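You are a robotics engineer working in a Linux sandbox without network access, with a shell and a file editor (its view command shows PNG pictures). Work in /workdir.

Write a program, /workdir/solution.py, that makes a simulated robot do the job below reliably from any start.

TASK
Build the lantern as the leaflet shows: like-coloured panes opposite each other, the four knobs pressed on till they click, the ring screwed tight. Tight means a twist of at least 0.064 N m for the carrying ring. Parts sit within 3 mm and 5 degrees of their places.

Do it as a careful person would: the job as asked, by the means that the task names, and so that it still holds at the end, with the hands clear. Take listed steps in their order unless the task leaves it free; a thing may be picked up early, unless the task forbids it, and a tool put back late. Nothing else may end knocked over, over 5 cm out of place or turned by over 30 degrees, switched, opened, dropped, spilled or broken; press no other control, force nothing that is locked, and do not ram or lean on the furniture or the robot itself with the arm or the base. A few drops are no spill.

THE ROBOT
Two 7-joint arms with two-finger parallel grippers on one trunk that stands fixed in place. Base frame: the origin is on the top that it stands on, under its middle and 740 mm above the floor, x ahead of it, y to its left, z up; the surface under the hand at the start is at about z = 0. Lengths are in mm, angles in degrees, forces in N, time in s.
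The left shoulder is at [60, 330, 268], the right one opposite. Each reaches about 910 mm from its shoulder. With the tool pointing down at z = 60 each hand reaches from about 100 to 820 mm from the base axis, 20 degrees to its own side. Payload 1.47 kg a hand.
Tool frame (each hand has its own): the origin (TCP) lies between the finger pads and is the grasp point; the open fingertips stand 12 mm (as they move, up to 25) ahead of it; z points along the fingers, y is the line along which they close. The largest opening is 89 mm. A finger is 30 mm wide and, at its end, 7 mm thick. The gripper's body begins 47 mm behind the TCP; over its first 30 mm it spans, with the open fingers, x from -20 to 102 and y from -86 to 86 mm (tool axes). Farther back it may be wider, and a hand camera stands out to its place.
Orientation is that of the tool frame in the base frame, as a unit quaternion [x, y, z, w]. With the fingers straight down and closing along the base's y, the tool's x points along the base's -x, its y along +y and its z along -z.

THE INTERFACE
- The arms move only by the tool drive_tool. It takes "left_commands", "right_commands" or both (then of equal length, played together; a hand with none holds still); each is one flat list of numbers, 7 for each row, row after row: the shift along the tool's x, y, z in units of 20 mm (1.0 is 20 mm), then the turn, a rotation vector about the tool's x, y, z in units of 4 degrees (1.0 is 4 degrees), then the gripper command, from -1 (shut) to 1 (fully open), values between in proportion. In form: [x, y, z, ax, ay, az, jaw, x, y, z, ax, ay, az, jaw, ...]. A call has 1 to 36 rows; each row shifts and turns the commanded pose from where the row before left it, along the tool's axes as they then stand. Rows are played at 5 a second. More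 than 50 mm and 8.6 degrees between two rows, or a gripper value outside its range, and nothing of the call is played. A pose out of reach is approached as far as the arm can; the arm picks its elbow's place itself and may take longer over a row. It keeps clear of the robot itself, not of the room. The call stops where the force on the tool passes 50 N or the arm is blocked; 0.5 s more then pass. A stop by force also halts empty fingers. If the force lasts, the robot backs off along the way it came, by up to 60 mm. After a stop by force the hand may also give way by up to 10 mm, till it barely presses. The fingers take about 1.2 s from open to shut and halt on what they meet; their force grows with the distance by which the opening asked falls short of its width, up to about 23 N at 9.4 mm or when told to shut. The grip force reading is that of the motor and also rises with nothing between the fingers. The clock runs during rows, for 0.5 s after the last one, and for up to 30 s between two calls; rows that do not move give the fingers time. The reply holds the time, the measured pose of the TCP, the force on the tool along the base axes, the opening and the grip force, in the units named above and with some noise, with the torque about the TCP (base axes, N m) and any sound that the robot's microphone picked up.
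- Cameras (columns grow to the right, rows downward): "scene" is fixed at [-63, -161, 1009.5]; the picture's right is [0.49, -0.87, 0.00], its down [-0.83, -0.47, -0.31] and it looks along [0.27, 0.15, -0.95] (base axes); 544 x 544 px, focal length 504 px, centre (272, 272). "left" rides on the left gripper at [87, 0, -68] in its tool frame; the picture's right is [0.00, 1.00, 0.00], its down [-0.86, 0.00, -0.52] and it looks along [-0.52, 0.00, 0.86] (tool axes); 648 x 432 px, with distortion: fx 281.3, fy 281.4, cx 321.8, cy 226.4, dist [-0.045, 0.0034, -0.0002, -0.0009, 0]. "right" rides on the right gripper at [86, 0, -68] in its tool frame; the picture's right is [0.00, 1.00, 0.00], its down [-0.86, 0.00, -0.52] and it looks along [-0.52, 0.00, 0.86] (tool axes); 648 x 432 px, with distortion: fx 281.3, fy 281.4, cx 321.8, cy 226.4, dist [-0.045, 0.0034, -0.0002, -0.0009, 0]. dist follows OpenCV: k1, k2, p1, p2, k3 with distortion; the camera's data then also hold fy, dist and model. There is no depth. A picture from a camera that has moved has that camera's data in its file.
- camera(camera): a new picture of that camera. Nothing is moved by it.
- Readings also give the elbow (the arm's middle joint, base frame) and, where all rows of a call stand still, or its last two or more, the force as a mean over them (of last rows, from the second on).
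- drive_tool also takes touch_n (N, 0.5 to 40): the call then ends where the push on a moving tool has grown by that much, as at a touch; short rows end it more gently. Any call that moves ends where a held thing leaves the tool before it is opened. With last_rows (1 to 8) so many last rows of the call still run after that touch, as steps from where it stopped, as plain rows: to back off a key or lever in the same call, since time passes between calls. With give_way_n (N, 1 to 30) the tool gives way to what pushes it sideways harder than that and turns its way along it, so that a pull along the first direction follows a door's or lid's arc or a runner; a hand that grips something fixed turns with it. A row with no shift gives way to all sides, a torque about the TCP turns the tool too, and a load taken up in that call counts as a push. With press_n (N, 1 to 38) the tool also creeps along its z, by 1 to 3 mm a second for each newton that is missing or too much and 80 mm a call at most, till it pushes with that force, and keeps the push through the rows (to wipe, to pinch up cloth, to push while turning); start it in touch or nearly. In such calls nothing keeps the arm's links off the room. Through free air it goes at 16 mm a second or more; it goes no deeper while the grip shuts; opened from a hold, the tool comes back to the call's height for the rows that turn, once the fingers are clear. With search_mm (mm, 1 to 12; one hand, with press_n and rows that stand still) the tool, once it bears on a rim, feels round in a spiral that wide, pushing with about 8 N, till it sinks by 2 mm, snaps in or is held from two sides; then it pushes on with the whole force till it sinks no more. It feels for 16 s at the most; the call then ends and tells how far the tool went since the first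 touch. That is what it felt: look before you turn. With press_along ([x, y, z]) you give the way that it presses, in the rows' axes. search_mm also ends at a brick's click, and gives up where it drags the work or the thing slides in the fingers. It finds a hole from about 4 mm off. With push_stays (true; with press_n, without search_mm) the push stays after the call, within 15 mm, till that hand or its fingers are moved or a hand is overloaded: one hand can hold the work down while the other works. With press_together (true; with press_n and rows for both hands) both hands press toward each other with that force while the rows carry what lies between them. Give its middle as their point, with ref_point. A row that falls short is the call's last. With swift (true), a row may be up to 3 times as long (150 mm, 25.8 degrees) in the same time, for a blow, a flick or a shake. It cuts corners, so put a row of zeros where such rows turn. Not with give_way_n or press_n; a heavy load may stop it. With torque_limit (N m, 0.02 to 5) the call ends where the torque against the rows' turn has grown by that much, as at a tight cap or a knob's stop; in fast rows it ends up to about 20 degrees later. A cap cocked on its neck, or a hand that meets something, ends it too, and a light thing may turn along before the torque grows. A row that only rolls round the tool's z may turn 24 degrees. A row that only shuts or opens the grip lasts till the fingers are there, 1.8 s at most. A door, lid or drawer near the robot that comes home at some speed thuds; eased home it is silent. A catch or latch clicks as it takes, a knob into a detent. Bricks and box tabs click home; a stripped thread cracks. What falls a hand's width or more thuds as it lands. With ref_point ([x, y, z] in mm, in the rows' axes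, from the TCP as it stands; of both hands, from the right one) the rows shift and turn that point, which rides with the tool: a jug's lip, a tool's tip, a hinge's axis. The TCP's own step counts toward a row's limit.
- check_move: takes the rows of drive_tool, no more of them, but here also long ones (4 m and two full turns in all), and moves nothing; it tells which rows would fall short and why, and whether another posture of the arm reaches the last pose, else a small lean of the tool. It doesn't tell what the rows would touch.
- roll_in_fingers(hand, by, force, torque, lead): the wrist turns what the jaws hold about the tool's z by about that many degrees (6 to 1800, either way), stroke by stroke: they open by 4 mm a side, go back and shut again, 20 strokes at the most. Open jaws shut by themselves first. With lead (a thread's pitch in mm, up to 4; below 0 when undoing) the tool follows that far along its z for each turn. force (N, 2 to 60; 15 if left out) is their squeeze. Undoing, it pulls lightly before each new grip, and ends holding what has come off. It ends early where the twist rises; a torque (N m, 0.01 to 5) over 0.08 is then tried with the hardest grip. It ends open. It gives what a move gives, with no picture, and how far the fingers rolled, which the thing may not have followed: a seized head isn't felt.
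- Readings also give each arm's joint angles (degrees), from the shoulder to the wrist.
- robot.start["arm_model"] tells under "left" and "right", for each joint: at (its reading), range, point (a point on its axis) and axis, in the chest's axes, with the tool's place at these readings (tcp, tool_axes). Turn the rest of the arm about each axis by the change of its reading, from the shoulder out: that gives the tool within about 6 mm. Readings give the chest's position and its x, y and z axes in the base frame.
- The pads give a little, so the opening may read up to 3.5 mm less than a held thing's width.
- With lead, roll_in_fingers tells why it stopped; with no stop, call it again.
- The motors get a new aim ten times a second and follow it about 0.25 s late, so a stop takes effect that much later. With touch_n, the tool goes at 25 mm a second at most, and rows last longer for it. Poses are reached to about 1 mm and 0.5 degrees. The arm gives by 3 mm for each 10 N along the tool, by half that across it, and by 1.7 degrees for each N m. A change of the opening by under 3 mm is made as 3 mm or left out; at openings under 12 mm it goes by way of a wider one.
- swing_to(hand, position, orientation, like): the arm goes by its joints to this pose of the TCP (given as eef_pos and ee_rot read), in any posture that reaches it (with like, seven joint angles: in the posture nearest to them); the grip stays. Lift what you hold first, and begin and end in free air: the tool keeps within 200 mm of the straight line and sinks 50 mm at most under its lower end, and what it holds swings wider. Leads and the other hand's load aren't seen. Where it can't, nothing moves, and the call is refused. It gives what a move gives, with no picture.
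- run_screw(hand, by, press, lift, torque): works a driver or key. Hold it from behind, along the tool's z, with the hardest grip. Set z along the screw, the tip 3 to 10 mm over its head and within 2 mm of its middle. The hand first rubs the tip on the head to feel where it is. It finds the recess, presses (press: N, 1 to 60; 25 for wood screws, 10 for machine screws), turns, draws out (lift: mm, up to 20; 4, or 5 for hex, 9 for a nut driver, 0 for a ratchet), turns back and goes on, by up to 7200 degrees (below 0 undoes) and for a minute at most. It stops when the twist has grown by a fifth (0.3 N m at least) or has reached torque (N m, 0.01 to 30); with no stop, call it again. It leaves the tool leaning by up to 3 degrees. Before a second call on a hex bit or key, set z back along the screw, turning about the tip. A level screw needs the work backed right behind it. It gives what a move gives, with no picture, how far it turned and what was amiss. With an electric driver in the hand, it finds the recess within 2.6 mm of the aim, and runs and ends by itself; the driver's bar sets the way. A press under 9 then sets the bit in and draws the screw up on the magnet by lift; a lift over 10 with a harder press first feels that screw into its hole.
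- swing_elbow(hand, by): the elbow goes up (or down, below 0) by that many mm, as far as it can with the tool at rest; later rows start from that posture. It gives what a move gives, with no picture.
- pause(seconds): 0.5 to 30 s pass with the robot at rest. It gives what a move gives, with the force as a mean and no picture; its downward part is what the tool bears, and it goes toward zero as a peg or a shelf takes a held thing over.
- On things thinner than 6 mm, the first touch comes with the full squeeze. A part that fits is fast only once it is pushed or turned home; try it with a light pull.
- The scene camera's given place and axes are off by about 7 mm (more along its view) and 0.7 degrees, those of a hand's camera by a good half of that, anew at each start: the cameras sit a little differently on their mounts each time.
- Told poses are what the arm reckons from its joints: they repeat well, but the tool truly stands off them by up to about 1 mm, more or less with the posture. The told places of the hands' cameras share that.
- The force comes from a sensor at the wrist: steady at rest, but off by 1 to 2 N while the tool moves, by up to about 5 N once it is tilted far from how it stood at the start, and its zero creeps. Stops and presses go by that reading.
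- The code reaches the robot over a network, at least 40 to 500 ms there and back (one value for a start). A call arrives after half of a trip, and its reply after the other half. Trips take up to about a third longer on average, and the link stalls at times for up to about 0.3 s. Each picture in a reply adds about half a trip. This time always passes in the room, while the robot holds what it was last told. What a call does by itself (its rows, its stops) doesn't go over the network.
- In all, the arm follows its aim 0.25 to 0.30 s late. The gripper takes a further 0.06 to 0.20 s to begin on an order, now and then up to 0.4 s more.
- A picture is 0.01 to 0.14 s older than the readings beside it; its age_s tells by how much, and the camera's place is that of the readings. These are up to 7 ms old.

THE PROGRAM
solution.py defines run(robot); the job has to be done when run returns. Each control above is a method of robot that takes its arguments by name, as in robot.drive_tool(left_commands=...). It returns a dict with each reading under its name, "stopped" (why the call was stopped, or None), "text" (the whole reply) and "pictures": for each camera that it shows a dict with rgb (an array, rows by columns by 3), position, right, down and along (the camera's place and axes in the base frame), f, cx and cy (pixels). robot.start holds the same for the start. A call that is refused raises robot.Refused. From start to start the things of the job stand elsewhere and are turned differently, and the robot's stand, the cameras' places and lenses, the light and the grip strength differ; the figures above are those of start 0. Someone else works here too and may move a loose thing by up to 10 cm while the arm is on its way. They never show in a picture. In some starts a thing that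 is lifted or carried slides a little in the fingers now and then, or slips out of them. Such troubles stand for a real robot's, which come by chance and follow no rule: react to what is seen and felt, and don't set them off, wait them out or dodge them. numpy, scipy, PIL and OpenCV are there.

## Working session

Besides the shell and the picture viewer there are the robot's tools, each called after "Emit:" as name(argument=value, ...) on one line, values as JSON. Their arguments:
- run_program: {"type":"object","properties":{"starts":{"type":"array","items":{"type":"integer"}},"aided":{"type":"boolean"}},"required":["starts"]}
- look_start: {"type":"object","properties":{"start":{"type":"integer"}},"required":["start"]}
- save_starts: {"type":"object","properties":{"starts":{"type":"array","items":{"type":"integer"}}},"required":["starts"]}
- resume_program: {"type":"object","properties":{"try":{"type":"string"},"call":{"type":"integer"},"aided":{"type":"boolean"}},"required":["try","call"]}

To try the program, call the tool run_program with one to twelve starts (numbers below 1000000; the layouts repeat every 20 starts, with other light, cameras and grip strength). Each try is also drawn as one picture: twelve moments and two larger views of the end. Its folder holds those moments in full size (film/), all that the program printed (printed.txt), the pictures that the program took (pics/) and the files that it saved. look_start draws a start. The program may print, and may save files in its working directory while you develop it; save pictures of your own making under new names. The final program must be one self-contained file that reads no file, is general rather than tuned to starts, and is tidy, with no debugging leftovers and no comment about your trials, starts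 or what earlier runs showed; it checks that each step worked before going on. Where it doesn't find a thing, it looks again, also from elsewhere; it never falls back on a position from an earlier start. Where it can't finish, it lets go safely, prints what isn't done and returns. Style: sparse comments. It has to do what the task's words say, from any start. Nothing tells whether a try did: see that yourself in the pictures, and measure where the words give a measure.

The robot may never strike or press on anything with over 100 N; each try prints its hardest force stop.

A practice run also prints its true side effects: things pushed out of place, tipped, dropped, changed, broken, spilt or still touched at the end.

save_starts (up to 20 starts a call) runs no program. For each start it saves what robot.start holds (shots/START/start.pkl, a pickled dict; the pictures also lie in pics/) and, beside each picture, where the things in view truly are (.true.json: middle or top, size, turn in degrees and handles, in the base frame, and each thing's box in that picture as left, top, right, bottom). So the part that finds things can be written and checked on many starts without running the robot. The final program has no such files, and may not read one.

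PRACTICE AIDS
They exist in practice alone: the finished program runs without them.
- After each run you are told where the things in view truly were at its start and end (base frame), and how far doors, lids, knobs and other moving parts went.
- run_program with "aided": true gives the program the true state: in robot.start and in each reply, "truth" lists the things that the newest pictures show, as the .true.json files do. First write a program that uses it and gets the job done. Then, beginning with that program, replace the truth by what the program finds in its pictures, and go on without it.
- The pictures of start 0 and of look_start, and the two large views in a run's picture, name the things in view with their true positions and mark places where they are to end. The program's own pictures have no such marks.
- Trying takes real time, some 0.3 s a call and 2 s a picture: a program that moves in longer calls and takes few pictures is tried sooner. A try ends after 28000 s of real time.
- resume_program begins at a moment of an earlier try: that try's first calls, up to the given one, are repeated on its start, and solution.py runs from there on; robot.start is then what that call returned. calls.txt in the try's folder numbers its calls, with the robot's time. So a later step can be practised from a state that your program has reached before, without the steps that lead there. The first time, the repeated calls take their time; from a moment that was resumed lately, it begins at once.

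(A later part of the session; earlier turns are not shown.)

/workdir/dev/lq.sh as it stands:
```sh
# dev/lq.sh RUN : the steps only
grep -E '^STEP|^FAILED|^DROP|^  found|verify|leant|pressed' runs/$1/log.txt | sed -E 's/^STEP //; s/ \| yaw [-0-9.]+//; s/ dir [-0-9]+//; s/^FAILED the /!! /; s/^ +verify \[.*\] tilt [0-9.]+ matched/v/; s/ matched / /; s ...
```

Emit:
run_program(starts=[200,201,202,203,204,205,206,207,208,209,210,211])

```text
start 200: the program ran to its end; ended at 1362 s after 892 calls; force stops 0; side effects: none; picture: runs/028_start200/film.png
truly, at the start (base frame, mm): lantern plinth middle [205.0, 35.0, 34.0], turned -179.0 degrees; copper oil burner middle [431.0, 267.0, 19.0], turned -70.0 degrees; grooved post middle [351.0, 416.0, 78.0], turned -90.0 degrees; red jali pane middle [321.0, -67.0, 63.0], turned 0.0 degrees; grooved post middle [351.0, 366.0, 78.0], turned -90.0 degrees; green jali pane middle [321.0, -167.0, 63.0], turned 0.0 degrees; grooved post middle [351.0, 316.0, 78.0], turned -90.0 degrees; red jali pane middle [321.0, -117.0, 63.0], turned 0.0 degrees; grooved post middle [351.0, 266.0, 78.0], turned -90.0 degrees; green jali pane middle [321.0, -217.0, 63.0], turned 0.0 degrees; domed lantern roof middle [231.0, 346.0, 53.0], turned -90.0 degrees; acorn knob middle [411.0, -235.0, 10.0], turned -8.0 degrees; acorn knob middle [143.0, -276.0, 8.0], turned -167.0 degrees; acorn knob middle [238.0, -132.0, 20.0], turned -138.0 degrees; acorn knob middle [345.0, -284.0, 8.0], turned 120.0 degrees; carrying ring middle [327.0, 167.0, 18.0], turned -89.0 degrees
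truly, at the end (base frame, mm): lantern plinth middle [292.0, 57.0, 34.0], turned -179.0 degrees; red jali pane middle [249.0, 57.0, 97.0], turned 90.0 degrees; grooved post middle [248.0, 100.0, 96.0], turned -90.0 degrees; green jali pane middle [292.0, 100.0, 97.0], turned 0.0 degrees; grooved post middle [249.0, 14.0, 96.0], turned -180.0 degrees; grooved post middle [335.0, 100.0, 96.0], turned -89.0 degrees; domed lantern roof middle [292.0, 57.0, 178.0], turned -91.0 degrees; acorn knob middle [248.0, 100.0, 161.0], turned 81.0 degrees; acorn knob middle [249.0, 14.0, 161.0], turned 147.0 degrees; acorn knob middle [335.0, 14.0, 161.0], turned -114.0 degrees; acorn knob middle [335.0, 100.0, 161.0], turned 16.0 degrees; carrying ring middle [292.0, 57.0, 224.0], turned -124.0 degrees

start 201: the program ran to its end; ended at 1287 s after 862 calls; force stops 0; side effects: none; picture: runs/028_start201/film.png
truly, at the start (base frame, mm): lantern plinth middle [226.0, 157.0, 34.0], turned 46.0 degrees; copper oil burner middle [398.0, 159.0, 28.0], turned -170.0 degrees; grooved post middle [393.0, 470.0, 78.0], turned -89.0 degrees; red jali pane middle [372.0, -14.0, 63.0], turned 1.0 degrees; grooved post middle [394.0, 420.0, 78.0], turned -89.0 degrees; green jali pane middle [374.0, -114.0, 63.0], turned 1.0 degrees; grooved post middle [395.0, 370.0, 78.0], turned -89.0 degrees; red jali pane middle [373.0, -64.0, 63.0], turned 1.0 degrees; grooved post middle [396.0, 320.0, 78.0], turned -89.0 degrees; green jali pane middle [375.0, -164.0, 63.0], turned 1.0 degrees; domed lantern roof middle [274.0, 398.0, 53.0], turned -89.0 degrees; acorn knob middle [285.0, -111.0, 20.0], turned 146.0 degrees; acorn knob middle [249.0, -13.0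, 20.0], turned 153.0 degrees; acorn knob middle [303.0, 14.0, 20.0], turned -160.0 degrees; acorn knob middle [298.0, -226.0, 8.0], turned -47.0 degrees; carrying ring middle [339.0, 303.0, 18.0], turned -147.0 degrees
truly, at the end (base frame, mm): lantern plinth middle [289.0, 137.0, 34.0], turned 91.0 degrees; grooved post middle [331.0, 181.0, 96.0], turned -179.0 degrees; red jali pane middle [290.0, 94.0, 97.0], turned 1.0 degrees; grooved post middle [245.0, 180.0, 96.0], turned -89.0 degrees; green jali pane middle [246.0, 137.0, 97.0], turned 91.0 degrees; grooved post middle [333.0, 95.0, 96.0], turned -179.0 degrees; red jali pane middle [288.0, 180.0, 97.0], turned 1.0 degrees; grooved post middle [246.0, 94.0, 96.0], turned -180.0 degrees; domed lantern roof middle [289.0, 137.0, 178.0], turned -179.0 degrees; acorn knob middle [333.0, 95.0, 161.0], turned -92.0 degrees; acorn knob middle [245.0, 180.0, 161.0], turned 65.0 degrees; acorn knob middle [331.0, 181.0, 161.0], turned 35.0 degrees; acorn knob middle [246.0, 94.0, 161.0], turned -26.0 degrees; carrying ring middle [289.0, 137.0, 224.0], turned -68.0 degrees

start 202: the program ran to its end; ended at 1469 s after 832 calls; force stops 0; side effects: none; picture: runs/028_start202/film.png
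truly, at the start (base frame, mm): lantern plinth middle [189.0, 138.0, 34.0], turned -116.0 degrees; copper oil burner middle [350.0, 30.0, 28.0], turned -147.0 degrees; grooved post middle [346.0, 369.0, 78.0], turned -89.0 degrees; red jali pane middle [323.0, -114.0, 63.0], turned 1.0 degrees; grooved post middle [347.0, 319.0, 78.0], turned -89.0 degrees; green jali pane middle [324.0, -214.0, 63.0], turned 1.0 degrees; grooved post middle [348.0, 269.0, 78.0], turned -89.0 degrees; red jali pane middle [323.0, -164.0, 63.0], turned 1.0 degrees; grooved post middle [348.0, 219.0, 78.0], turned -89.0 degrees; green jali pane middle [325.0, -264.0, 63.0], turned 1.0 degrees; domed lantern roof middle [227.0, 298.0, 53.0], turned -89.0 degrees; acorn knob middle [223.0, -235.0, 20.0], turned -145.0 degrees; acorn knob middle [251.0, -87.0, 20.0], turned -116.0 degrees; acorn knob middle [169.0, -43.0, 20.0], turned 179.0 degrees; acorn knob middle [267.0, -327.0, 8.0], turned -103.0 degrees; carrying ring middle [408.0, 128.0, 13.0], turned -121.0 degrees
truly, at the end (base frame, mm): lantern plinth middle [260.0, 119.0, 34.0], turned -90.0 degrees; grooved post middle [302.0, 75.0, 96.0], turned -90.0 degrees; red jali pane middle [259.0, 76.0, 97.0], turned -1.0 degrees; grooved post middle [216.0, 76.0, 96.0], turned 179.0 degrees; green jali pane middle [217.0, 120.0, 97.0], turned 89.0 degrees; grooved post middle [217.0, 162.0, 96.0], turned -91.0 degrees; domed lantern roof middle [260.0, 119.0, 178.0], turned -92.0 degrees; acorn knob middle [302.0, 75.0, 161.0], turned -94.0 degrees; acorn knob middle [217.0, 162.0, 161.0], turned 72.0 degrees; acorn knob middle [303.0, 161.0, 161.0], turned 56.0 degrees; acorn knob middle [216.0, 76.0, 161.0], turned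 -64.0 degrees; carrying ring middle [260.0, 119.0, 224.0], turned -110.0 degrees

start 203: the program ran to its end; ended at 1302 s after 798 calls; force stops 0; side effects: none; picture: runs/028_start203/film.png
truly, at the start (base frame, mm): lantern plinth middle [194.0, -71.0, 31.0], turned -177.0 degrees; copper oil burner middle [341.0, 179.0, 28.0], turned 150.0 degrees; grooved post middle [401.0, 416.0, 78.0], turned -90.0 degrees; red jali pane middle [371.0, -72.0, 62.0], turned 0.0 degrees; grooved post middle [401.0, 366.0, 78.0], turned -90.0 degrees; green jali pane middle [372.0, -172.0, 62.0], turned 0.0 degrees; grooved post middle [401.0, 316.0, 78.0], turned -90.0 degrees; red jali pane middle [371.0, -122.0, 62.0], turned 0.0 degrees; grooved post middle [401.0, 266.0, 78.0], turned -90.0 degrees; green jali pane middle [372.0, -222.0, 62.0], turned 0.0 degrees; domed lantern roof middle [281.0, 346.0, 53.0], turned -90.0 degrees; acorn knob middle [305.0, -236.0, 20.0], turned -100.0 degrees; acorn knob middle [195.0, 147.0, 8.0], turned 88.0 degrees; acorn knob middle [406.0, -250.0, 20.0], turned -94.0 degrees; acorn knob middle [188.0, 116.0, 8.0], turned 122.0 degrees; carrying ring middle [434.0, 115.0, 18.0], turned 74.0 degrees
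truly, at the end (base frame, mm): lantern plinth middle [332.0, 57.0, 34.0], turned -180.0 degrees; red jali pane middle [289.0, 57.0, 97.0], turned 90.0 degrees; grooved post middle [288.0, 14.0, 96.0], turned 180.0 degrees; grooved post middle [289.0, 100.0, 96.0], turned -90.0 degrees; domed lantern roof middle [331.0, 57.0, 178.0], turned -91.0 degrees; acorn knob middle [374.0, 100.0, 161.0], turned 48.0 degrees; acorn knob middle [374.0, 14.0, 161.0], turned -76.0 degrees; acorn knob middle [289.0, 100.0, 161.0], turned 49.0 degrees; acorn knob middle [288.0, 14.0, 161.0], turned 146.0 degrees; carrying ring middle [331.0, 57.0, 224.0], turned 135.0 degrees

start 204: the program ran to its end; ended at 1233 s after 787 calls; force stops 0; side effects: none; picture: runs/028_start204/film.png
truly, at the start (base frame, mm): lantern plinth middle [232.0, 163.0, 34.0], turned 37.0 degrees; copper oil burner middle [349.0, 24.0, 28.0], turned 111.0 degrees; grooved post middle [395.0, 415.0, 78.0], turned -88.0 degrees; red jali pane middle [380.0, -69.0, 63.0], turned 2.0 degrees; grooved post middle [397.0, 365.0, 78.0], turned -88.0 degrees; green jali pane middle [383.0, -169.0, 63.0], turned 2.0 degrees; grooved post middle [398.0, 315.0, 78.0], turned -88.0 degrees; red jali pane middle [382.0, -119.0, 63.0], turned 2.0 degrees; grooved post middle [400.0, 265.0, 78.0], turned -88.0 degrees; green jali pane middle [385.0, -219.0, 63.0], turned 2.0 degrees; domed lantern roof middle [278.0, 342.0, 53.0], turned -88.0 degrees; acorn knob middle [207.0, -156.0, 8.0], turned -100.0 degrees; acorn knob middle [200.0, 3.0, 8.0], turned -158.0 degrees; acorn knob middle [458.0, -239.0, 20.0], turned 180.0 degrees; acorn knob middle [274.0, -247.0, 20.0],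 turned 145.0 degrees; carrying ring middle [452.0, 268.0, 15.0], turned 37.0 degrees
truly, at the end (base frame, mm): lantern plinth middle [295.0, 153.0, 34.0], turned 2.0 degrees; red jali pane middle [252.0, 152.0, 97.0], turned 92.0 degrees; grooved post middle [251.0, 195.0, 96.0], turned -88.0 degrees; grooved post middle [253.0, 109.0, 96.0], turned -89.0 degrees; domed lantern roof middle [294.0, 153.0, 178.0], turned -88.0 degrees; acorn knob middle [253.0, 109.0, 161.0], turned -167.0 degrees; acorn knob middle [340.0, 110.0, 161.0], turned -120.0 degrees; acorn knob middle [251.0, 195.0, 161.0], turned 64.0 degrees; acorn knob middle [337.0, 197.0, 161.0], turned 59.0 degrees; carrying ring middle [294.0, 153.0, 224.0], turned 152.0 degrees

start 205: the program ran to its end; ended at 1957 s after 1125 calls; force stops 0; side effects: none; picture: runs/028_start205/film.png
truly, at the start (base frame, mm): lantern plinth middle [238.0, -8.0, 34.0], turned -89.0 degrees; copper oil burner middle [421.0, 190.0, 19.0], turned -82.0 degrees; grooved post middle [340.0, 315.0, 78.0], turned -89.0 degrees; red jali pane middle [323.0, -169.0, 63.0], turned 1.0 degrees; grooved post middle [342.0, 265.0, 78.0], turned -89.0 degrees; green jali pane middle [325.0, -269.0, 63.0], turned 1.0 degrees; grooved post middle [343.0, 215.0, 78.0], turned -89.0 degrees; red jali pane middle [324.0, -219.0, 63.0], turned 1.0 degrees; grooved post middle [344.0, 165.0, 78.0], turned -89.0 degrees; green jali pane middle [326.0, -319.0, 63.0], turned 1.0 degrees; domed lantern roof middle [222.0, 242.0, 53.0], turned -89.0 degrees; acorn knob middle [184.0, -99.0, 20.0], turned 117.0 degrees; acorn knob middle [218.0, 96.0, 20.0], turned -102.0 degrees; acorn knob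 middle [249.0, -141.0, 20.0], turned 119.0 degrees; acorn knob middle [267.0, -355.0, 20.0], turned -136.0 degrees; carrying ring middle [282.0, 118.0, 18.0], turned 133.0 degrees
truly, at the end (base frame, mm): lantern plinth middle [319.0, -16.0, 34.0], turned -88.0 degrees; copper oil burner middle [319.0, -16.0, 66.0], turned -44.0 degrees; grooved post middle [274.0, 26.0, 96.0], turned -178.0 degrees; red jali pane middle [276.0, -17.0, 97.0], turned 93.0 degrees; grooved post middle [277.0, -60.0, 96.0], turned -178.0 degrees; green jali pane middle [317.0, -34.0, 93.0], turned 97.0 degrees; grooved post middle [360.0, 29.0, 96.0], turned -89.0 degrees; red jali pane middle [362.0, -14.0, 97.0], turned 93.0 degrees; grooved post middle [364.0, -57.0, 96.0], turned -88.0 degrees; green jali pane middle [317.0, 28.0, 97.0], turned -178.0 degrees; domed lantern roof middle [222.0, 242.0, 53.0], turned -89.0 degrees; acorn knob middle [449.0, -257.0, 8.0], turned -170.0 degrees; acorn knob middle [218.0, 96.0, 20.0], turned -102.0 degrees; acorn knob middle [249.0, -141.0, 20.0], turned 119.0 degrees; acorn knob middle [267.0, -355.0, 20.0], turned -136.0 degrees; carrying ring middle [283.0, 118.0, 18.0], turned 133.0 degrees
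Not done: pane, roof, knob, ring (no pane can be taken).

start 206: the program ran to its end; ended at 1618 s after 947 calls; force stops 0; side effects: none; picture: runs/028_start206/film.png
truly, at the start (base frame, mm): lantern plinth middle [266.0, 114.0, 34.0], turned 28.0 degrees; copper oil burner middle [435.0, 11.0, 28.0], turned -167.0 degrees; grooved post middle [401.0, 416.0, 78.0], turned -90.0 degrees; red jali pane middle [371.0, -71.0, 63.0], turned 0.0 degrees; grooved post middle [401.0, 366.0, 78.0], turned -90.0 degrees; green jali pane middle [371.0, -171.0, 63.0], turned 0.0 degrees; grooved post middle [401.0, 316.0, 78.0], turned -90.0 degrees; red jali pane middle [371.0, -121.0, 63.0], turned 0.0 degrees; grooved post middle [401.0, 266.0, 78.0], turned -90.0 degrees; green jali pane middle [371.0, -221.0, 63.0], turned 0.0 degrees; domed lantern roof middle [281.0, 346.0, 53.0], turned -90.0 degrees; acorn knob middle [227.0, -166.0, 20.0], turned -31.0 degrees; acorn knob middle [307.0, -106.0, 20.0], turned -59.0 degrees; acorn knob middle [303.0, -174.0, 20.0], turned -23.0 degrees; acorn knob middle [283.0, -19.0, 20.0], turned 35.0 degrees; carrying ring middle [466.0, 294.0, 6.0], turned 12.0 degrees
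truly, at the end (base frame, mm): lantern plinth middle [291.0, 126.0, 34.0], turned 0.0 degrees; copper oil burner middle [292.0, 126.0, 66.0], turned -139.0 degrees; grooved post middle [334.0, 169.0, 96.0], turned -90.0 degrees; red jali pane middle [248.0, 125.0, 97.0], turned 90.0 degrees; grooved post middle [248.0, 169.0, 96.0], turned -90.0 degrees; green jali pane middle [292.0, 168.0, 97.0], turned 0.0 degrees; grooved post middle [248.0, 83.0, 96.0], turned -90.0 degrees; red jali pane middle [335.0, 125.0, 97.0], turned 90.0 degrees; grooved post middle [334.0, 82.0, 96.0], turned -90.0 degrees; green jali pane middle [447.0, 28.0, 15.0], turned 0.0 degrees; domed lantern roof middle [281.0, 346.0, 53.0], turned -90.0 degrees; acorn knob middle [227.0, -166.0, 20.0], turned -31.0 degrees; acorn knob middle [307.0, -106.0, 20.0], turned -59.0 degrees; acorn knob middle [303.0, -174.0, 20.0], turned -23.0 degrees; acorn knob middle [288.0, 2.0, 20.0], turned 159.0 degrees; carrying ring middle [466.0, 294.0, 6.0], turned 12.0 degrees
Not done: pane, roof, knob, ring (no pane can be taken).

start 207: the program ran to its end; ended at 1486 s after 849 calls; force stops 0; side effects: none; picture: runs/028_start207/film.png
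truly, at the start (base frame, mm): lantern plinth middle [241.0, 86.0, 34.0], turned 36.0 degrees; copper oil burner middle [488.0, 229.0, 19.0], turned 50.0 degrees; grooved post middle [415.0, 405.0, 78.0], turned -91.0 degrees; red jali pane middle [373.0, -77.0, 63.0], turned -1.0 degrees; grooved post middle [414.0, 355.0, 78.0], turned -91.0 degrees; green jali pane middle [371.0, -177.0, 63.0], turned -1.0 degrees; grooved post middle [413.0, 305.0, 78.0], turned -91.0 degrees; red jali pane middle [372.0, -127.0, 63.0], turned -1.0 degrees; grooved post middle [411.0, 255.0, 78.0], turned -91.0 degrees; green jali pane middle [370.0, -227.0, 63.0], turned -1.0 degrees; domed lantern roof middle [293.0, 338.0, 53.0], turned -91.0 degrees; acorn knob middle [268.0, -127.0, 20.0], turned -157.0 degrees; acorn knob middle [408.0, -265.0, 20.0], turned -141.0 degrees; acorn knob middle [193.0, -186.0, 8.0], turned 111.0 degrees; acorn knob middle [476.0, -226.0, 8.0], turned -12.0 degrees; carrying ring middle [400.0, 188.0, 18.0], turned 17.0 degrees
truly, at the end (base frame, mm): lantern plinth middle [296.0, 38.0, 34.0], turned -1.0 degrees; red jali pane middle [253.0, 39.0, 97.0], turned 88.0 degrees; grooved post middle [252.0, -4.0, 96.0], turned 179.0 degrees; grooved post middle [254.0, 82.0, 96.0], turned 179.0 degrees; grooved post middle [338.0, -6.0, 96.0], turned -91.0 degrees; green jali pane middle [295.0, -6.0, 97.0], turned -2.0 degrees; domed lantern roof middle [296.0, 37.0, 178.0], turned -91.0 degrees; acorn knob middle [338.0, -6.0, 161.0], turned -58.0 degrees; acorn knob middle [254.0, 82.0, 161.0], turned 72.0 degrees; acorn knob middle [341.0, 80.0, 161.0], turned -81.0 degrees; acorn knob middle [252.0, -4.0, 161.0], turned 100.0 degrees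; carrying ring middle [296.0, 37.0, 224.0], turned -53.0 degrees

start 208: the program ran to its end; ended at 1386 s after 885 calls; force stops 0; side effects: none; picture: runs/028_start208/film.png
truly, at the start (base frame, mm): lantern plinth middle [221.0, -78.0, 34.0], turned -55.0 degrees; copper oil burner middle [421.0, 44.0, 19.0], turned -67.0 degrees; grooved post middle [342.0, 268.0, 78.0], turned -89.0 degrees; red jali pane middle [322.0, -216.0, 63.0], turned 1.0 degrees; grooved post middle [343.0, 218.0, 78.0], turned -89.0 degrees; green jali pane middle [324.0, -316.0, 63.0], turned 1.0 degrees; grooved post middle [344.0, 168.0, 78.0], turned -89.0 degrees; red jali pane middle [323.0, -266.0, 63.0], turned 1.0 degrees; grooved post middle [345.0, 118.0, 78.0], turned -89.0 degrees; green jali pane middle [325.0, -366.0, 63.0], turned 1.0 degrees; domed lantern roof middle [224.0, 196.0, 53.0], turned -89.0 degrees; acorn knob middle [184.0, -237.0, 20.0], turned 35.0 degrees; acorn knob middle [204.0, -293.0, 20.0], turned 76.0 degrees; acorn knob middle [255.0, -209.0, 20.0], turned -76.0 degrees; acorn knob middle [362.0, -402.0, 20.0], turned 139.0 degrees; carrying ring middle [404.0, -76.0, 13.0], turned 108.0 degrees
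truly, at the end (base frame, mm): lantern plinth middle [279.0, -63.0, 34.0], turned -88.0 degrees; grooved post middle [235.0, -21.0, 96.0], turned -88.0 degrees; red jali pane middle [236.0, -64.0, 97.0], turned 91.0 degrees; grooved post middle [237.0, -107.0, 96.0], turned -178.0 degrees; domed lantern roof middle [279.0, -63.0, 178.0], turned -90.0 degrees; acorn knob middle [237.0, -107.0, 161.0], turned -72.0 degrees; acorn knob middle [321.0, -19.0, 161.0], turned 34.0 degrees; acorn knob middle [323.0, -105.0, 161.0], turned -70.0 degrees; acorn knob middle [235.0, -21.0, 161.0], turned 94.0 degrees; carrying ring middle [279.0, -63.0, 224.0], turned -46.0 degrees

start 209: the program ran to its end; ended at 1509 s after 938 calls; force stops 0; side effects: none; picture: runs/028_start209/film.png
truly, at the start (base frame, mm): lantern plinth middle [238.0, 41.0, 34.0], turned -88.0 degrees; copper oil burner middle [391.0, -67.0, 28.0], turned -38.0 degrees; grooved post middle [338.0, 364.0, 78.0], turned -88.0 degrees; red jali pane middle [323.0, -120.0, 63.0], turned 2.0 degrees; grooved post middle [340.0, 314.0, 78.0], turned -88.0 degrees; green jali pane middle [326.0, -220.0, 63.0], turned 2.0 degrees; grooved post middle [341.0, 264.0, 78.0], turned -88.0 degrees; red jali pane middle [325.0, -170.0, 63.0], turned 2.0 degrees; grooved post middle [343.0, 214.0, 78.0], turned -88.0 degrees; green jali pane middle [328.0, -270.0, 63.0], turned 2.0 degrees; domed lantern roof middle [220.0, 290.0, 53.0], turned -88.0 degrees; acorn knob middle [219.0, 137.0, 20.0], turned 124.0 degrees; acorn knob middle [189.0, -70.0, 20.0], turned 173.0 degrees; acorn knob middle [257.0, -111.0, 20.0], turned 168.0 degrees; acorn knob middle [154.0, -241.0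, 9.0], turned -171.0 degrees; carrying ring middle [364.0, 68.0, 18.0], turned 56.0 degrees
truly, at the end (base frame, mm): lantern plinth middle [259.0, 41.0, 34.0], turned -88.0 degrees; grooved post middle [215.0, 83.0, 96.0], turned -89.0 degrees; red jali pane middle [216.0, 40.0, 97.0], turned 91.0 degrees; grooved post middle [218.0, -3.0, 96.0], turned -88.0 degrees; grooved post middle [304.0, -1.0, 96.0], turned -88.0 degrees; domed lantern roof middle [259.0, 41.0, 178.0], turned -90.0 degrees; acorn knob middle [301.0, 85.0, 161.0], turned 104.0 degrees; acorn knob middle [304.0, -1.0, 161.0], turned -114.0 degrees; acorn knob middle [218.0, -3.0, 161.0], turned -84.0 degrees; acorn knob middle [215.0, 83.0, 161.0], turned -85.0 degrees; carrying ring middle [259.0, 41.0, 224.0], turned -142.0 degrees

start 210: the program ran to its end; ended at 1286 s after 864 calls; force stops 0; side effects: none; picture: runs/028_start210/film.png
truly, at the start (base frame, mm): lantern plinth middle [196.0, 47.0, 32.0], turned -13.0 degrees; copper oil burner middle [355.0, 123.0, 28.0], turned -112.0 degrees; grooved post middle [401.0, 416.0, 78.0], turned -90.0 degrees; red jali pane middle [371.0, -67.0, 63.0], turned 0.0 degrees; grooved post middle [401.0, 366.0, 78.0], turned -90.0 degrees; green jali pane middle [371.0, -167.0, 63.0], turned 0.0 degrees; grooved post middle [401.0, 316.0, 78.0], turned -90.0 degrees; red jali pane middle [371.0, -117.0, 63.0], turned 0.0 degrees; grooved post middle [401.0, 266.0, 78.0], turned -90.0 degrees; green jali pane middle [371.0, -217.0, 63.0], turned 0.0 degrees; domed lantern roof middle [281.0, 346.0, 53.0], turned -90.0 degrees; acorn knob middle [279.0, -98.0, 20.0], turned -39.0 degrees; acorn knob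 middle [231.0, -98.0, 20.0], turned 178.0 degrees; acorn knob middle [192.0, -123.0, 8.0], turned 61.0 degrees; acorn knob middle [271.0, -130.0, 20.0], turned 115.0 degrees; carrying ring middle [343.0, 217.0, 18.0], turned -62.0 degrees
truly, at the end (base frame, mm): lantern plinth middle [302.0, 57.0, 34.0], turned 0.0 degrees; grooved post middle [259.0, 100.0, 96.0], turned 180.0 degrees; green jali pane middle [260.0, 57.0, 97.0], turned 90.0 degrees; grooved post middle [259.0, 14.0, 96.0], turned -90.0 degrees; domed lantern roof middle [302.0, 57.0, 178.0], turned -91.0 degrees; acorn knob middle [259.0, 101.0, 161.0], turned 64.0 degrees; acorn knob middle [345.0, 100.0, 161.0], turned 33.0 degrees; acorn knob middle [259.0, 14.0, 161.0], turned -83.0 degrees; acorn knob middle [345.0, 14.0, 161.0], turned -55.0 degrees; carrying ring middle [302.0, 56.0, 224.0], turned -40.0 degrees

start 211: the program ran to its end; ended at 1356 s after 843 calls; force stops 0; side effects: none; picture: runs/028_start211/film.png
truly, at the start (base frame, mm): lantern plinth middle [253.0, 33.0, 34.0], turned 12.0 degrees; copper oil burner middle [323.0, 154.0, 28.0], turned 146.0 degrees; grooved post middle [401.0, 416.0, 78.0], turned -90.0 degrees; red jali pane middle [371.0, -67.0, 63.0], turned 0.0 degrees; grooved post middle [401.0, 366.0, 78.0], turned -90.0 degrees; green jali pane middle [371.0, -167.0, 63.0], turned 0.0 degrees; grooved post middle [401.0, 316.0, 78.0], turned -90.0 degrees; red jali pane middle [371.0, -117.0, 63.0], turned 0.0 degrees; grooved post middle [401.0, 266.0, 78.0], turned -90.0 degrees; green jali pane middle [371.0, -217.0, 63.0], turned 0.0 degrees; domed lantern roof middle [281.0, 346.0, 53.0], turned -90.0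 degrees; acorn knob middle [215.0, -159.0, 20.0], turned 162.0 degrees; acorn knob middle [309.0, -274.0, 11.0], turned -59.0 degrees; acorn knob middle [196.0, -233.0, 8.0], turned 158.0 degrees; acorn knob middle [439.0, -284.0, 8.0], turned 64.0 degrees; carrying ring middle [404.0, -26.0, 18.0], turned -109.0 degrees
truly, at the end (base frame, mm): lantern plinth middle [291.0, 46.0, 34.0], turned 0.0 degrees; grooved post middle [248.0, 89.0, 96.0], turned 180.0 degrees; red jali pane middle [248.0, 46.0, 97.0], turned -91.0 degrees; grooved post middle [248.0, 3.0, 96.0], turned 179.0 degrees; grooved post middle [334.0, 88.0, 96.0], turned -90.0 degrees; red jali pane middle [334.0, 45.0, 97.0], turned 89.0 degrees; grooved post middle [334.0, 2.0, 96.0], turned -90.0 degrees; domed lantern roof middle [291.0, 45.0, 178.0], turned -92.0 degrees; acorn knob middle [334.0, 2.0, 161.0], turned -107.0 degrees; acorn knob middle [248.0, 89.0, 161.0], turned 109.0 degrees; acorn knob middle [248.0, 3.0, 161.0], turned -126.0 degrees; acorn knob middle [335.0, 88.0, 161.0], turned 67.0 degrees; carrying ring middle [291.0, 45.0, 224.0], turned -137.0 degrees
```

```bash
cd /workdir; for s in 205 206; do echo "== $s"; bash dev/lq.sh 028_start$s; done; grep -h FAILED runs/028_start2{00,01,02,03,04,07,08,09,10,11}/log.txt | sort | uniq -c; grep -l EXC runs/028*/log.txt
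```

```text
== 205
survey @0;search knob @99;plan @143;tidy plinth @143;put_down left @203;tidy plinth @220;set_plinth @220;tidy burner @256;fetch burner @256;put_down left @299;fetch burner @314;fetch burner @325;mount burner @344;v 0.82;[post 0.78][post 0.64][post 0.98][post 0.88]tidy pane @530;[pane 0.82][pane 0.90]fetch pane @620;mount pane @636;!! pane slipped ;search pane @644;found pane (330.0 -59.3 98.0 tilt 61.3) 0.17;found pane (344.9 -34.3 143.5 tilt 90.6) 0.21;found pane (272.6 18.9 146.7 tilt 109.0) 0.21;found pane (277.8 19.5 143.1 tilt 90.3) 0.30;fetch pane @697;mount pane @697;pressed, short by 5.6;!! pane does not go into its seat ;mount pane @697;v 0.79;fetch pane @697;found pane (313.1 1.2 53.8 tilt 91.6) 0.24;found pane (287.0 -51.1 20.4 tilt 92.1) 0.00;FAILED no pane can be taken ;fetch pane @914;found pane (277.2 -40.0 41.6 tilt 113.5) 0.00;found pane (277.7 -38.6 39.5 tilt 111.5) 0.00;FAILED no pane can be taken ;fetch pane @1002;found pane (309.0 17.2 17.7 tilt 74.0) 0.00;found pane (312.6 -70.8 46.3 tilt 107.3) 0.00;FAILED no pane can be taken ;fetch pane @1041;found pane (269.5 -40.2 16.4 tilt 68.0) 0.00;found pane (354.9 -36.5 29.5 tilt 109.2) 0.00;FAILED no pane can be taken ;fetch pane @1163;found pane (226.4 304.3 30.2 tilt 89.8) 0.00;found pane (185.0 257.3 24.5 tilt 90.6) 0.00;FAILED no pane can be taken ;fetch pane @1256;found pane (184.9 257.1 23.0 tilt 90.7) 0.00;found pane (277.6 259.8 22.0 tilt 89.5) 0.00;FAILED no pane can be taken ;fetch pane @1351;found pane (361.7 -32.5 6.3 tilt 65.3) 0.00;found pane (362.0 -34.6 9.3 tilt 65.3) 0.00;FAILED no pane can be taken ;fetch pane @1437;found pane (264.7 -38.1 27.0 tilt 88.2) 0.00;found pane (357.0 -37.8 26.8 tilt 90.4) 0.00;FAILED no pane can be taken ;fetch pane @1475;found pane (355.0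 -48.2 50.4 tilt 113.9) 0.00;found pane (313.7 8.7 52.2 tilt 94.7) 0.00;FAILED no pane can be taken ;fetch pane @1592;found pane (274.4 265.0 18.3 tilt 80.6) 0.00;found pane (277.8 259.6 22.3 tilt 89.0) 0.00;FAILED no pane can be taken ;fetch pane @1676;found pane (257.2 250.7 25.3 tilt 91.1) 0.00;found pane (183.7 253.3 28.8 tilt 92.7) 0.00;FAILED no pane can be taken ;fetch pane @1775;found pane (277.2 -37.9 45.0 tilt 114.7) 0.00;found pane (362.7 -31.8 7.3 tilt 67.3) 0.00;FAILED no pane can be taken ;fetch pane @1809;found pane (357.7 -37.1 30.0 tilt 91.3) 0.00;found pane (261.1 -23.8 14.0 tilt 94.3) 0.00;FAILED no pane can be taken ;
== 206
survey @0;plan @81;tidy plinth @81;put_down right @130;tidy plinth @130;set_plinth @130;!! plinth slipped ;search plinth @130;set_plinth @130;tidy burner @130;fetch burner @130;fetch burner @130;mount burner @130;v 0.60;[post 0.69][post 0.71][post 0.56][post 0.84]tidy pane @391;[pane 0.77][pane 0.51]v 0.73;[pane 0.87]fetch pane @516;mount pane @533;!! pane slipped ;search pane @539;found pane (369.9 22.5 20.7 tilt 89.9) 0.78;found pane (370.1 22.4 20.7 tilt 90.0) 0.77;fetch pane @570;search pane @584;found pane (393.8 59.3 18.9 tilt 89.9) 0.78;found pane (393.7 59.3 18.1 tilt 89.9) 0.79;fetch pane @584;hand_over right pane @584;!! pane slipped ;search pane @584;found pane (458.3 92.2 13.8 tilt 92.3) 0.73;found pane (458.7 92.2 13.1 tilt 92.3) 0.64;fetch pane @584;search pane @584;found pane (463.6 -24.5 11.8 tilt 89.0) 0.75;found pane (463.8 -24.5 11.7 tilt 89.2) 0.77;fetch pane @584;search pane @772;found pane (457.4 6.5 12.2 tilt 88.9) 0.76;found pane (457.5 6.4 12.3 tilt 88.9) 0.79;fetch pane @798;search pane @823;found pane (453.4 36.0 13.4 tilt 89.8) 0.77;found pane (453.4 35.9 13.0 tilt 89.6) 0.75;fetch pane @850;search pane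 @876;found pane (450.4 6.7 14.2 tilt 89.8) 0.74;found pane (450.4 6.6 14.1 tilt 89.9) 0.78;fetch pane @902;search pane @915;found pane (451.4 99.5 14.8 tilt 90.1) 0.70;found pane (451.6 99.2 14.3 tilt 90.1) 0.74;fetch pane @915;FAILED no pane can be taken ;fetch pane @915;FAILED no pane can be taken ;fetch pane @915;search pane @915;found pane (451.8 99.3 15.1 tilt 90.1) 0.75;found pane (451.6 99.4 14.0 tilt 90.1) 0.77;fetch pane @915;FAILED no pane can be taken ;fetch pane @915;search pane @915;found pane (447.3 -18.6 15.9 tilt 89.5) 0.78;found pane (447.3 -18.6 15.4 tilt 89.6) 0.77;fetch pane @915;search pane @915;found pane (446.7 74.6 16.1 tilt 90.2) 0.76;found pane (446.8 74.6 15.6 tilt 90.2) 0.77;fetch pane @915;search pane @1141;found pane (445.5 74.9 15.7 tilt 90.3) 0.76;found pane (445.9 -18.2 14.9 tilt 89.7) 0.76;fetch pane @1164;search pane @1191;found pane (445.5 75.0 15.7 tilt 90.4) 0.75;found pane (446.1 -18.2 15.0 tilt 89.7) 0.77;fetch pane @1222;search pane @1242;found pane (446.0 -18.0 14.9 tilt 89.7) 0.74;found pane (446.1 -18.2 15.0 tilt 89.9) 0.77;fetch pane @1272;search pane @1295;found pane (445.8 -18.0 14.9 tilt 89.6) 0.74;found pane (446.2 -18.1 14.9 tilt 89.7) 0.75;fetch pane @1330;search pane @1350;found pane (446.9 74.8 16.0 tilt 90.1) 0.76;found pane (447.1 74.5 15.3 tilt 90.0) 0.73;fetch pane @1359;search pane @1359;found pane (446.6 74.8 15.3 tilt 90.3) 0.73;found pane (447.4 -18.3 15.1 tilt 89.9) 0.73;fetch pane @1420;search pane @1420;found pane (446.8 74.8 15.7 tilt 90.2) 0.77;found pane (447.5 -18.4 15.0 tilt 89.9) 0.76;fetch pane @1420;search pane @1420;found pane (446.9 75.0 16.4 tilt 90.4) 0.79;found pane (447.0 74.8 16.0 tilt 90.3) 0.76;fetch pane @1420;search pane @1420;found pane (447.2 -18.2 15.8 tilt 89.7) 0.73;found pane (447.0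 74.5 15.4 tilt 90.1) 0.73;fetch pane @1420;
      1 FAILED no hand can get there 
      2 FAILED the fingers meet something on the way to the knob 
      2 FAILED the knob slipped 
runs/028_start205/log.txt
runs/028_start206/log.txt
```

View /workdir/runs/028_start205/film.png

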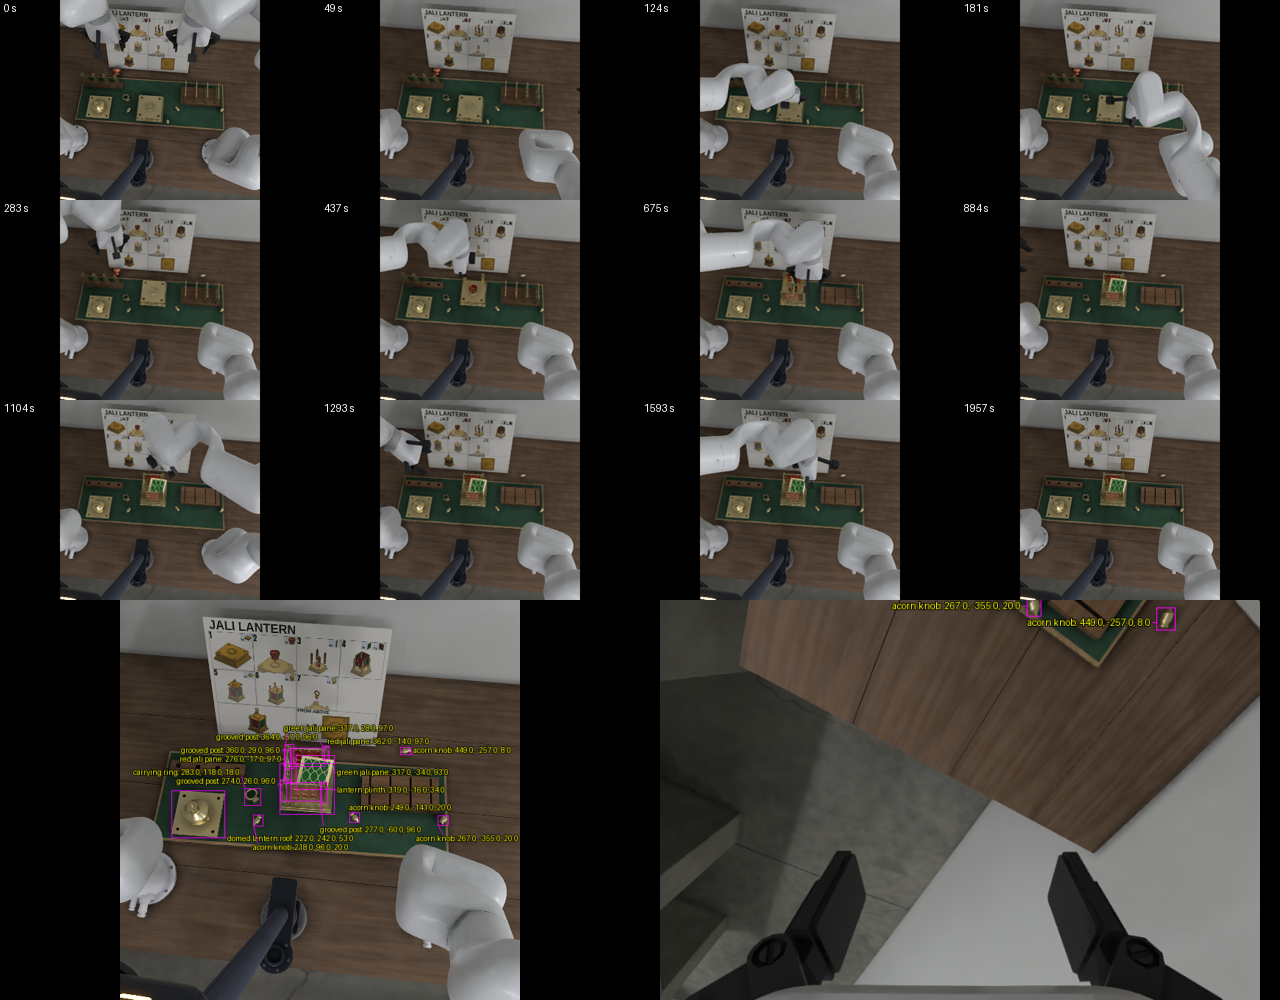

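```bash
cd /workdir; for s in 205 206; do echo "== $s"; grep -m1 -B26 -A1 "FAILED the pane slipped" runs/028_start$s/log.txt | cut -c1-190; done
```

```text
== 205
  603.3 l [360.2 -13.5 264.6] e [-0.1  0.3 -0.3] F [ 0.3  0.2 -0.7] Tz -0.01 op 3.2 
  605.4 l [360.7 -13.8 234.9] e [ 0.4  0.  -0. ] F [ 0.1  0.3 -0.3] Tz -0.01 op 3.2 {'touch_n': 6}
  606.6 l [360.4 -13.8 234.1] e [0.3 0.1 0.2] F [ 0.4  0.2 -0.3] Tz -0.01 op 3.2 {'touch_n': 6}
  608.6 l [360.4 -13.7 225. ] e [0.3 0.2 0.1] F [ 0.4  0.3 -0.3] Tz 0.0 op 3.2 {'touch_n': 6}
  615.1 l [361.3 -13.9 137.8] e [ 1.2 -0.   8.9] F [0.4 0.5 0.7] Tz 0.0 op 3.2 {'touch_n': 6} stopped in row 28 (left hand): touch
  probe 0.0 0.0 short by 0.9 [0.1 0.3 1.4]
  616.5 l [361.2 -13.8 137.8] e [-0.1  0.1  0. ] F [0.4 0.1 0.2] Tz 0.0 op 22.8 
  618.1 l [361.  -13.8 162.7] e [-0.1  0.1 -0.1] F [ 0.   0.2 -0.2] Tz -0.01 op 22.8 
  620.0 l [360.  -14.1 264.3] e [-0.3 -0.3 -0.6] F [0.1 0.  0.1] Tz -0.01 op 22.8 
  pic 059_done_pane
  fitted pane at [361.  -15.   96.5] tilt 0 dir 0
  verify [ 0.6  0.4 -0. ] tilt 0.0 matched 0.90
STEP fetch pane @620
 route left cost 1.3 (324.7 -269.0 96.8 | yaw 1.4 tilt 180.0 dir 86) [66. 42. -0. 48. -0. 90. 68.]
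  625.1 l [ 325.2 -269.3  151.7] e [ 0.5 -0.3 -0.1] F [ 0.5  0.4 -0.2] Tz -0.01 op 22.8 
  626.1 l [ 325.3 -269.8  152.3] e [ 0.6 -0.8  0.5] F [0.3 0.4 0.2] Tz -0.01 op 22.8 
  627.4 l [ 325.2 -269.6  133.4] e [ 0.5 -0.6  0.9] F [0.3 0.3 0.3] Tz 0.0 op 22.8 
  630.0 l [ 325.5 -269.8   97.2] e [ 0.8 -0.8  0.4] F [ 0.4 -0.1  0.2] Tz 0.0 op 22.8 {'touch_n': 5}
  631.6 l [ 325.  -270.4   97.1] e [ 0.3 -1.4  0.3] F [ 0.4 -2.4  0.3] Tz -0.08 op 3.6 
  632.7 l [ 325.  -270.4   97.1] e [ 0.3 -1.4  0.3] F [ 0.4 -2.5  0.2] Tz -0.09 op 3.6 
  634.5 l [ 325.7 -270.2  119.1] e [ 1.  -1.2  0.3] F [ 0.   0.2 -1. ] Tz 0.0 op 3.2 
  636.2 l [ 324.8 -269.9  152.7] e [ 0.1 -0.9  0.9] F [ 0.4  0.1 -0.5] Tz -0.01 op 3.2 
STEP mount pane @636
 route left cost 0.6 (317.1 27.3 130.8 | yaw 1.6 tilt 179.6 dir -89) [ 50. -16.  -0. 125.   0.  71.  51.]
  638.2 l [ 324.9 -269.7  279.7] e [ 0.2 -0.7  1.2] F [0.3 0.3 0.5] Tz -0.01 op 3.2 
  640.7 l [326.1  -0.6 290.3] e [0. 0. 0.] F [ 0.3  0.2 -0.1] Tz -0.01 op 0.0 {'swing': [50.0, -16.0, -0.0, 125.0, 0.0, 71.0, 51.0]} stopped (left hand): the held thing left the tool
FAILED the pane slipped 
STEP search pane @644
== 206
  503.1 l [290.4 168.4 229. ] e [-0.4 -0.7  0.5] F [-0.2  0.  -0.6] Tz 0.01 op 3.2 {'touch_n': 6}
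  504.2 l [290.7 169.2 227.4] e [-0.5 -0.4 -0.1] F [-0.6 -0.2 -0.4] Tz 0.0 op 3.2 {'touch_n': 6}
  506.0 l [290.9 169.1 218.4] e [-0.3 -0.5 -0.1] F [-0.5  0.2 -0.3] Tz 0.0 op 3.2 {'touch_n': 6}
  512.2 l [291.6 168.7 130.7] e [ 0.4 -0.9  8.2] F [-0.9  0.   1. ] Tz 0.0 op 3.2 {'touch_n': 6} stopped in row 28 (left hand): touch
  probe 0.0 0.0 short by 0.2 [-0.4  0.1  1. ]
  513.5 l [291.5 168.7 130.6] e [-0.1  0.  -0.1] F [-0.6 -0.4  0.1] Tz 0.0 op 22.8 
  514.9 l [291.2 169.1 155. ] e [-0.3  0.3 -0.7] F [-0.6 -0.6 -0.1] Tz 0.0 op 22.8 
  516.5 l [290.4 169.4 258.5] e [-0.4  0.3 -0. ] F [-0.4 -0.3 -0.1] Tz 0.0 op 22.8 
  pic 056_done_pane
  fitted pane at [290.6 168.6  96.5] tilt 0 dir 0
  verify [ 0.9 -0.4 -0. ] tilt 0.0 matched 0.87
STEP fetch pane @516
 route left cost 1.3 (370.8 -217.7 96.8 | yaw 0.0 tilt 180.0 dir 71) [60. 33. -0. 63. -0. 84. 60.]
  518.5 l [290.  168.2 278.6] e [-0.4 -0.5  0.1] F [-0.6 -0.6  0.1] Tz 0.0 op 22.8 
  521.0 l [ 371.2 -218.1  277.9] e [ 0.4 -0.4 -0.6] F [-0.3  0.  -0.1] Tz 0.0 op 22.8 {'swing': [60.0, 33.0, -0.0, 63.0, -0.0, 84.0, 60.0]}
  523.0 l [ 371.2 -217.5  152.2] e [0.4 0.2 0.4] F [-0.9 -0.4  0. ] Tz 0.0 op 22.8 
  523.8 l [ 371.2 -217.7  152.6] e [ 0.4 -0.   0.8] F [-0.7 -0.3 -0.1] Tz 0.0 op 22.8 
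  524.8 l [ 371.3 -217.7  132.9] e [ 0.5 -0.   0.4] F [-0.8 -0.3 -0.1] Tz 0.01 op 22.8 
  527.2 l [ 371.3 -217.9   96.9] e [ 0.5 -0.2  0.1] F [-0.5 -0.4  0.2] Tz 0.0 op 22.8 {'touch_n': 5}
  529.4 l [ 371.  -217.9   97.1] e [ 0.2 -0.2  0.3] F [ 0.1 -2.9 -0.1] Tz -0.05 op 3.2 
  530.2 l [ 370.9 -217.8   97.1] e [ 0.1 -0.1  0.3] F [ 0.2 -3.1  0. ] Tz -0.05 op 3.2 
  531.9 l [ 370.6 -216.9  118.6] e [-0.2  0.8 -0.2] F [-0.5 -0.4 -0.6] Tz 0.0 op 3.2 
  533.2 l [ 370.7 -217.1  151.4] e [-0.1  0.6 -0.4] F [-0.5 -0.1 -0.8] Tz 0.0 op 3.2 
STEP mount pane @533
 route left cost 0.7 (290.6 83.2 130.8 | yaw -0.0 tilt 179.5 dir -90) [ 47. -28.  -0. 135.   0.  73.  47.]
  536.1 l [294.   70.7 253. ] e [  3.4 -12.5  -5.8] F [-0.7 -0.2 -0.1] Tz 0.01 op 0.0  heard: thud stopped in row 9 (left hand): the held thing left the tool
FAILED the pane slipped 
STEP search pane @539
```

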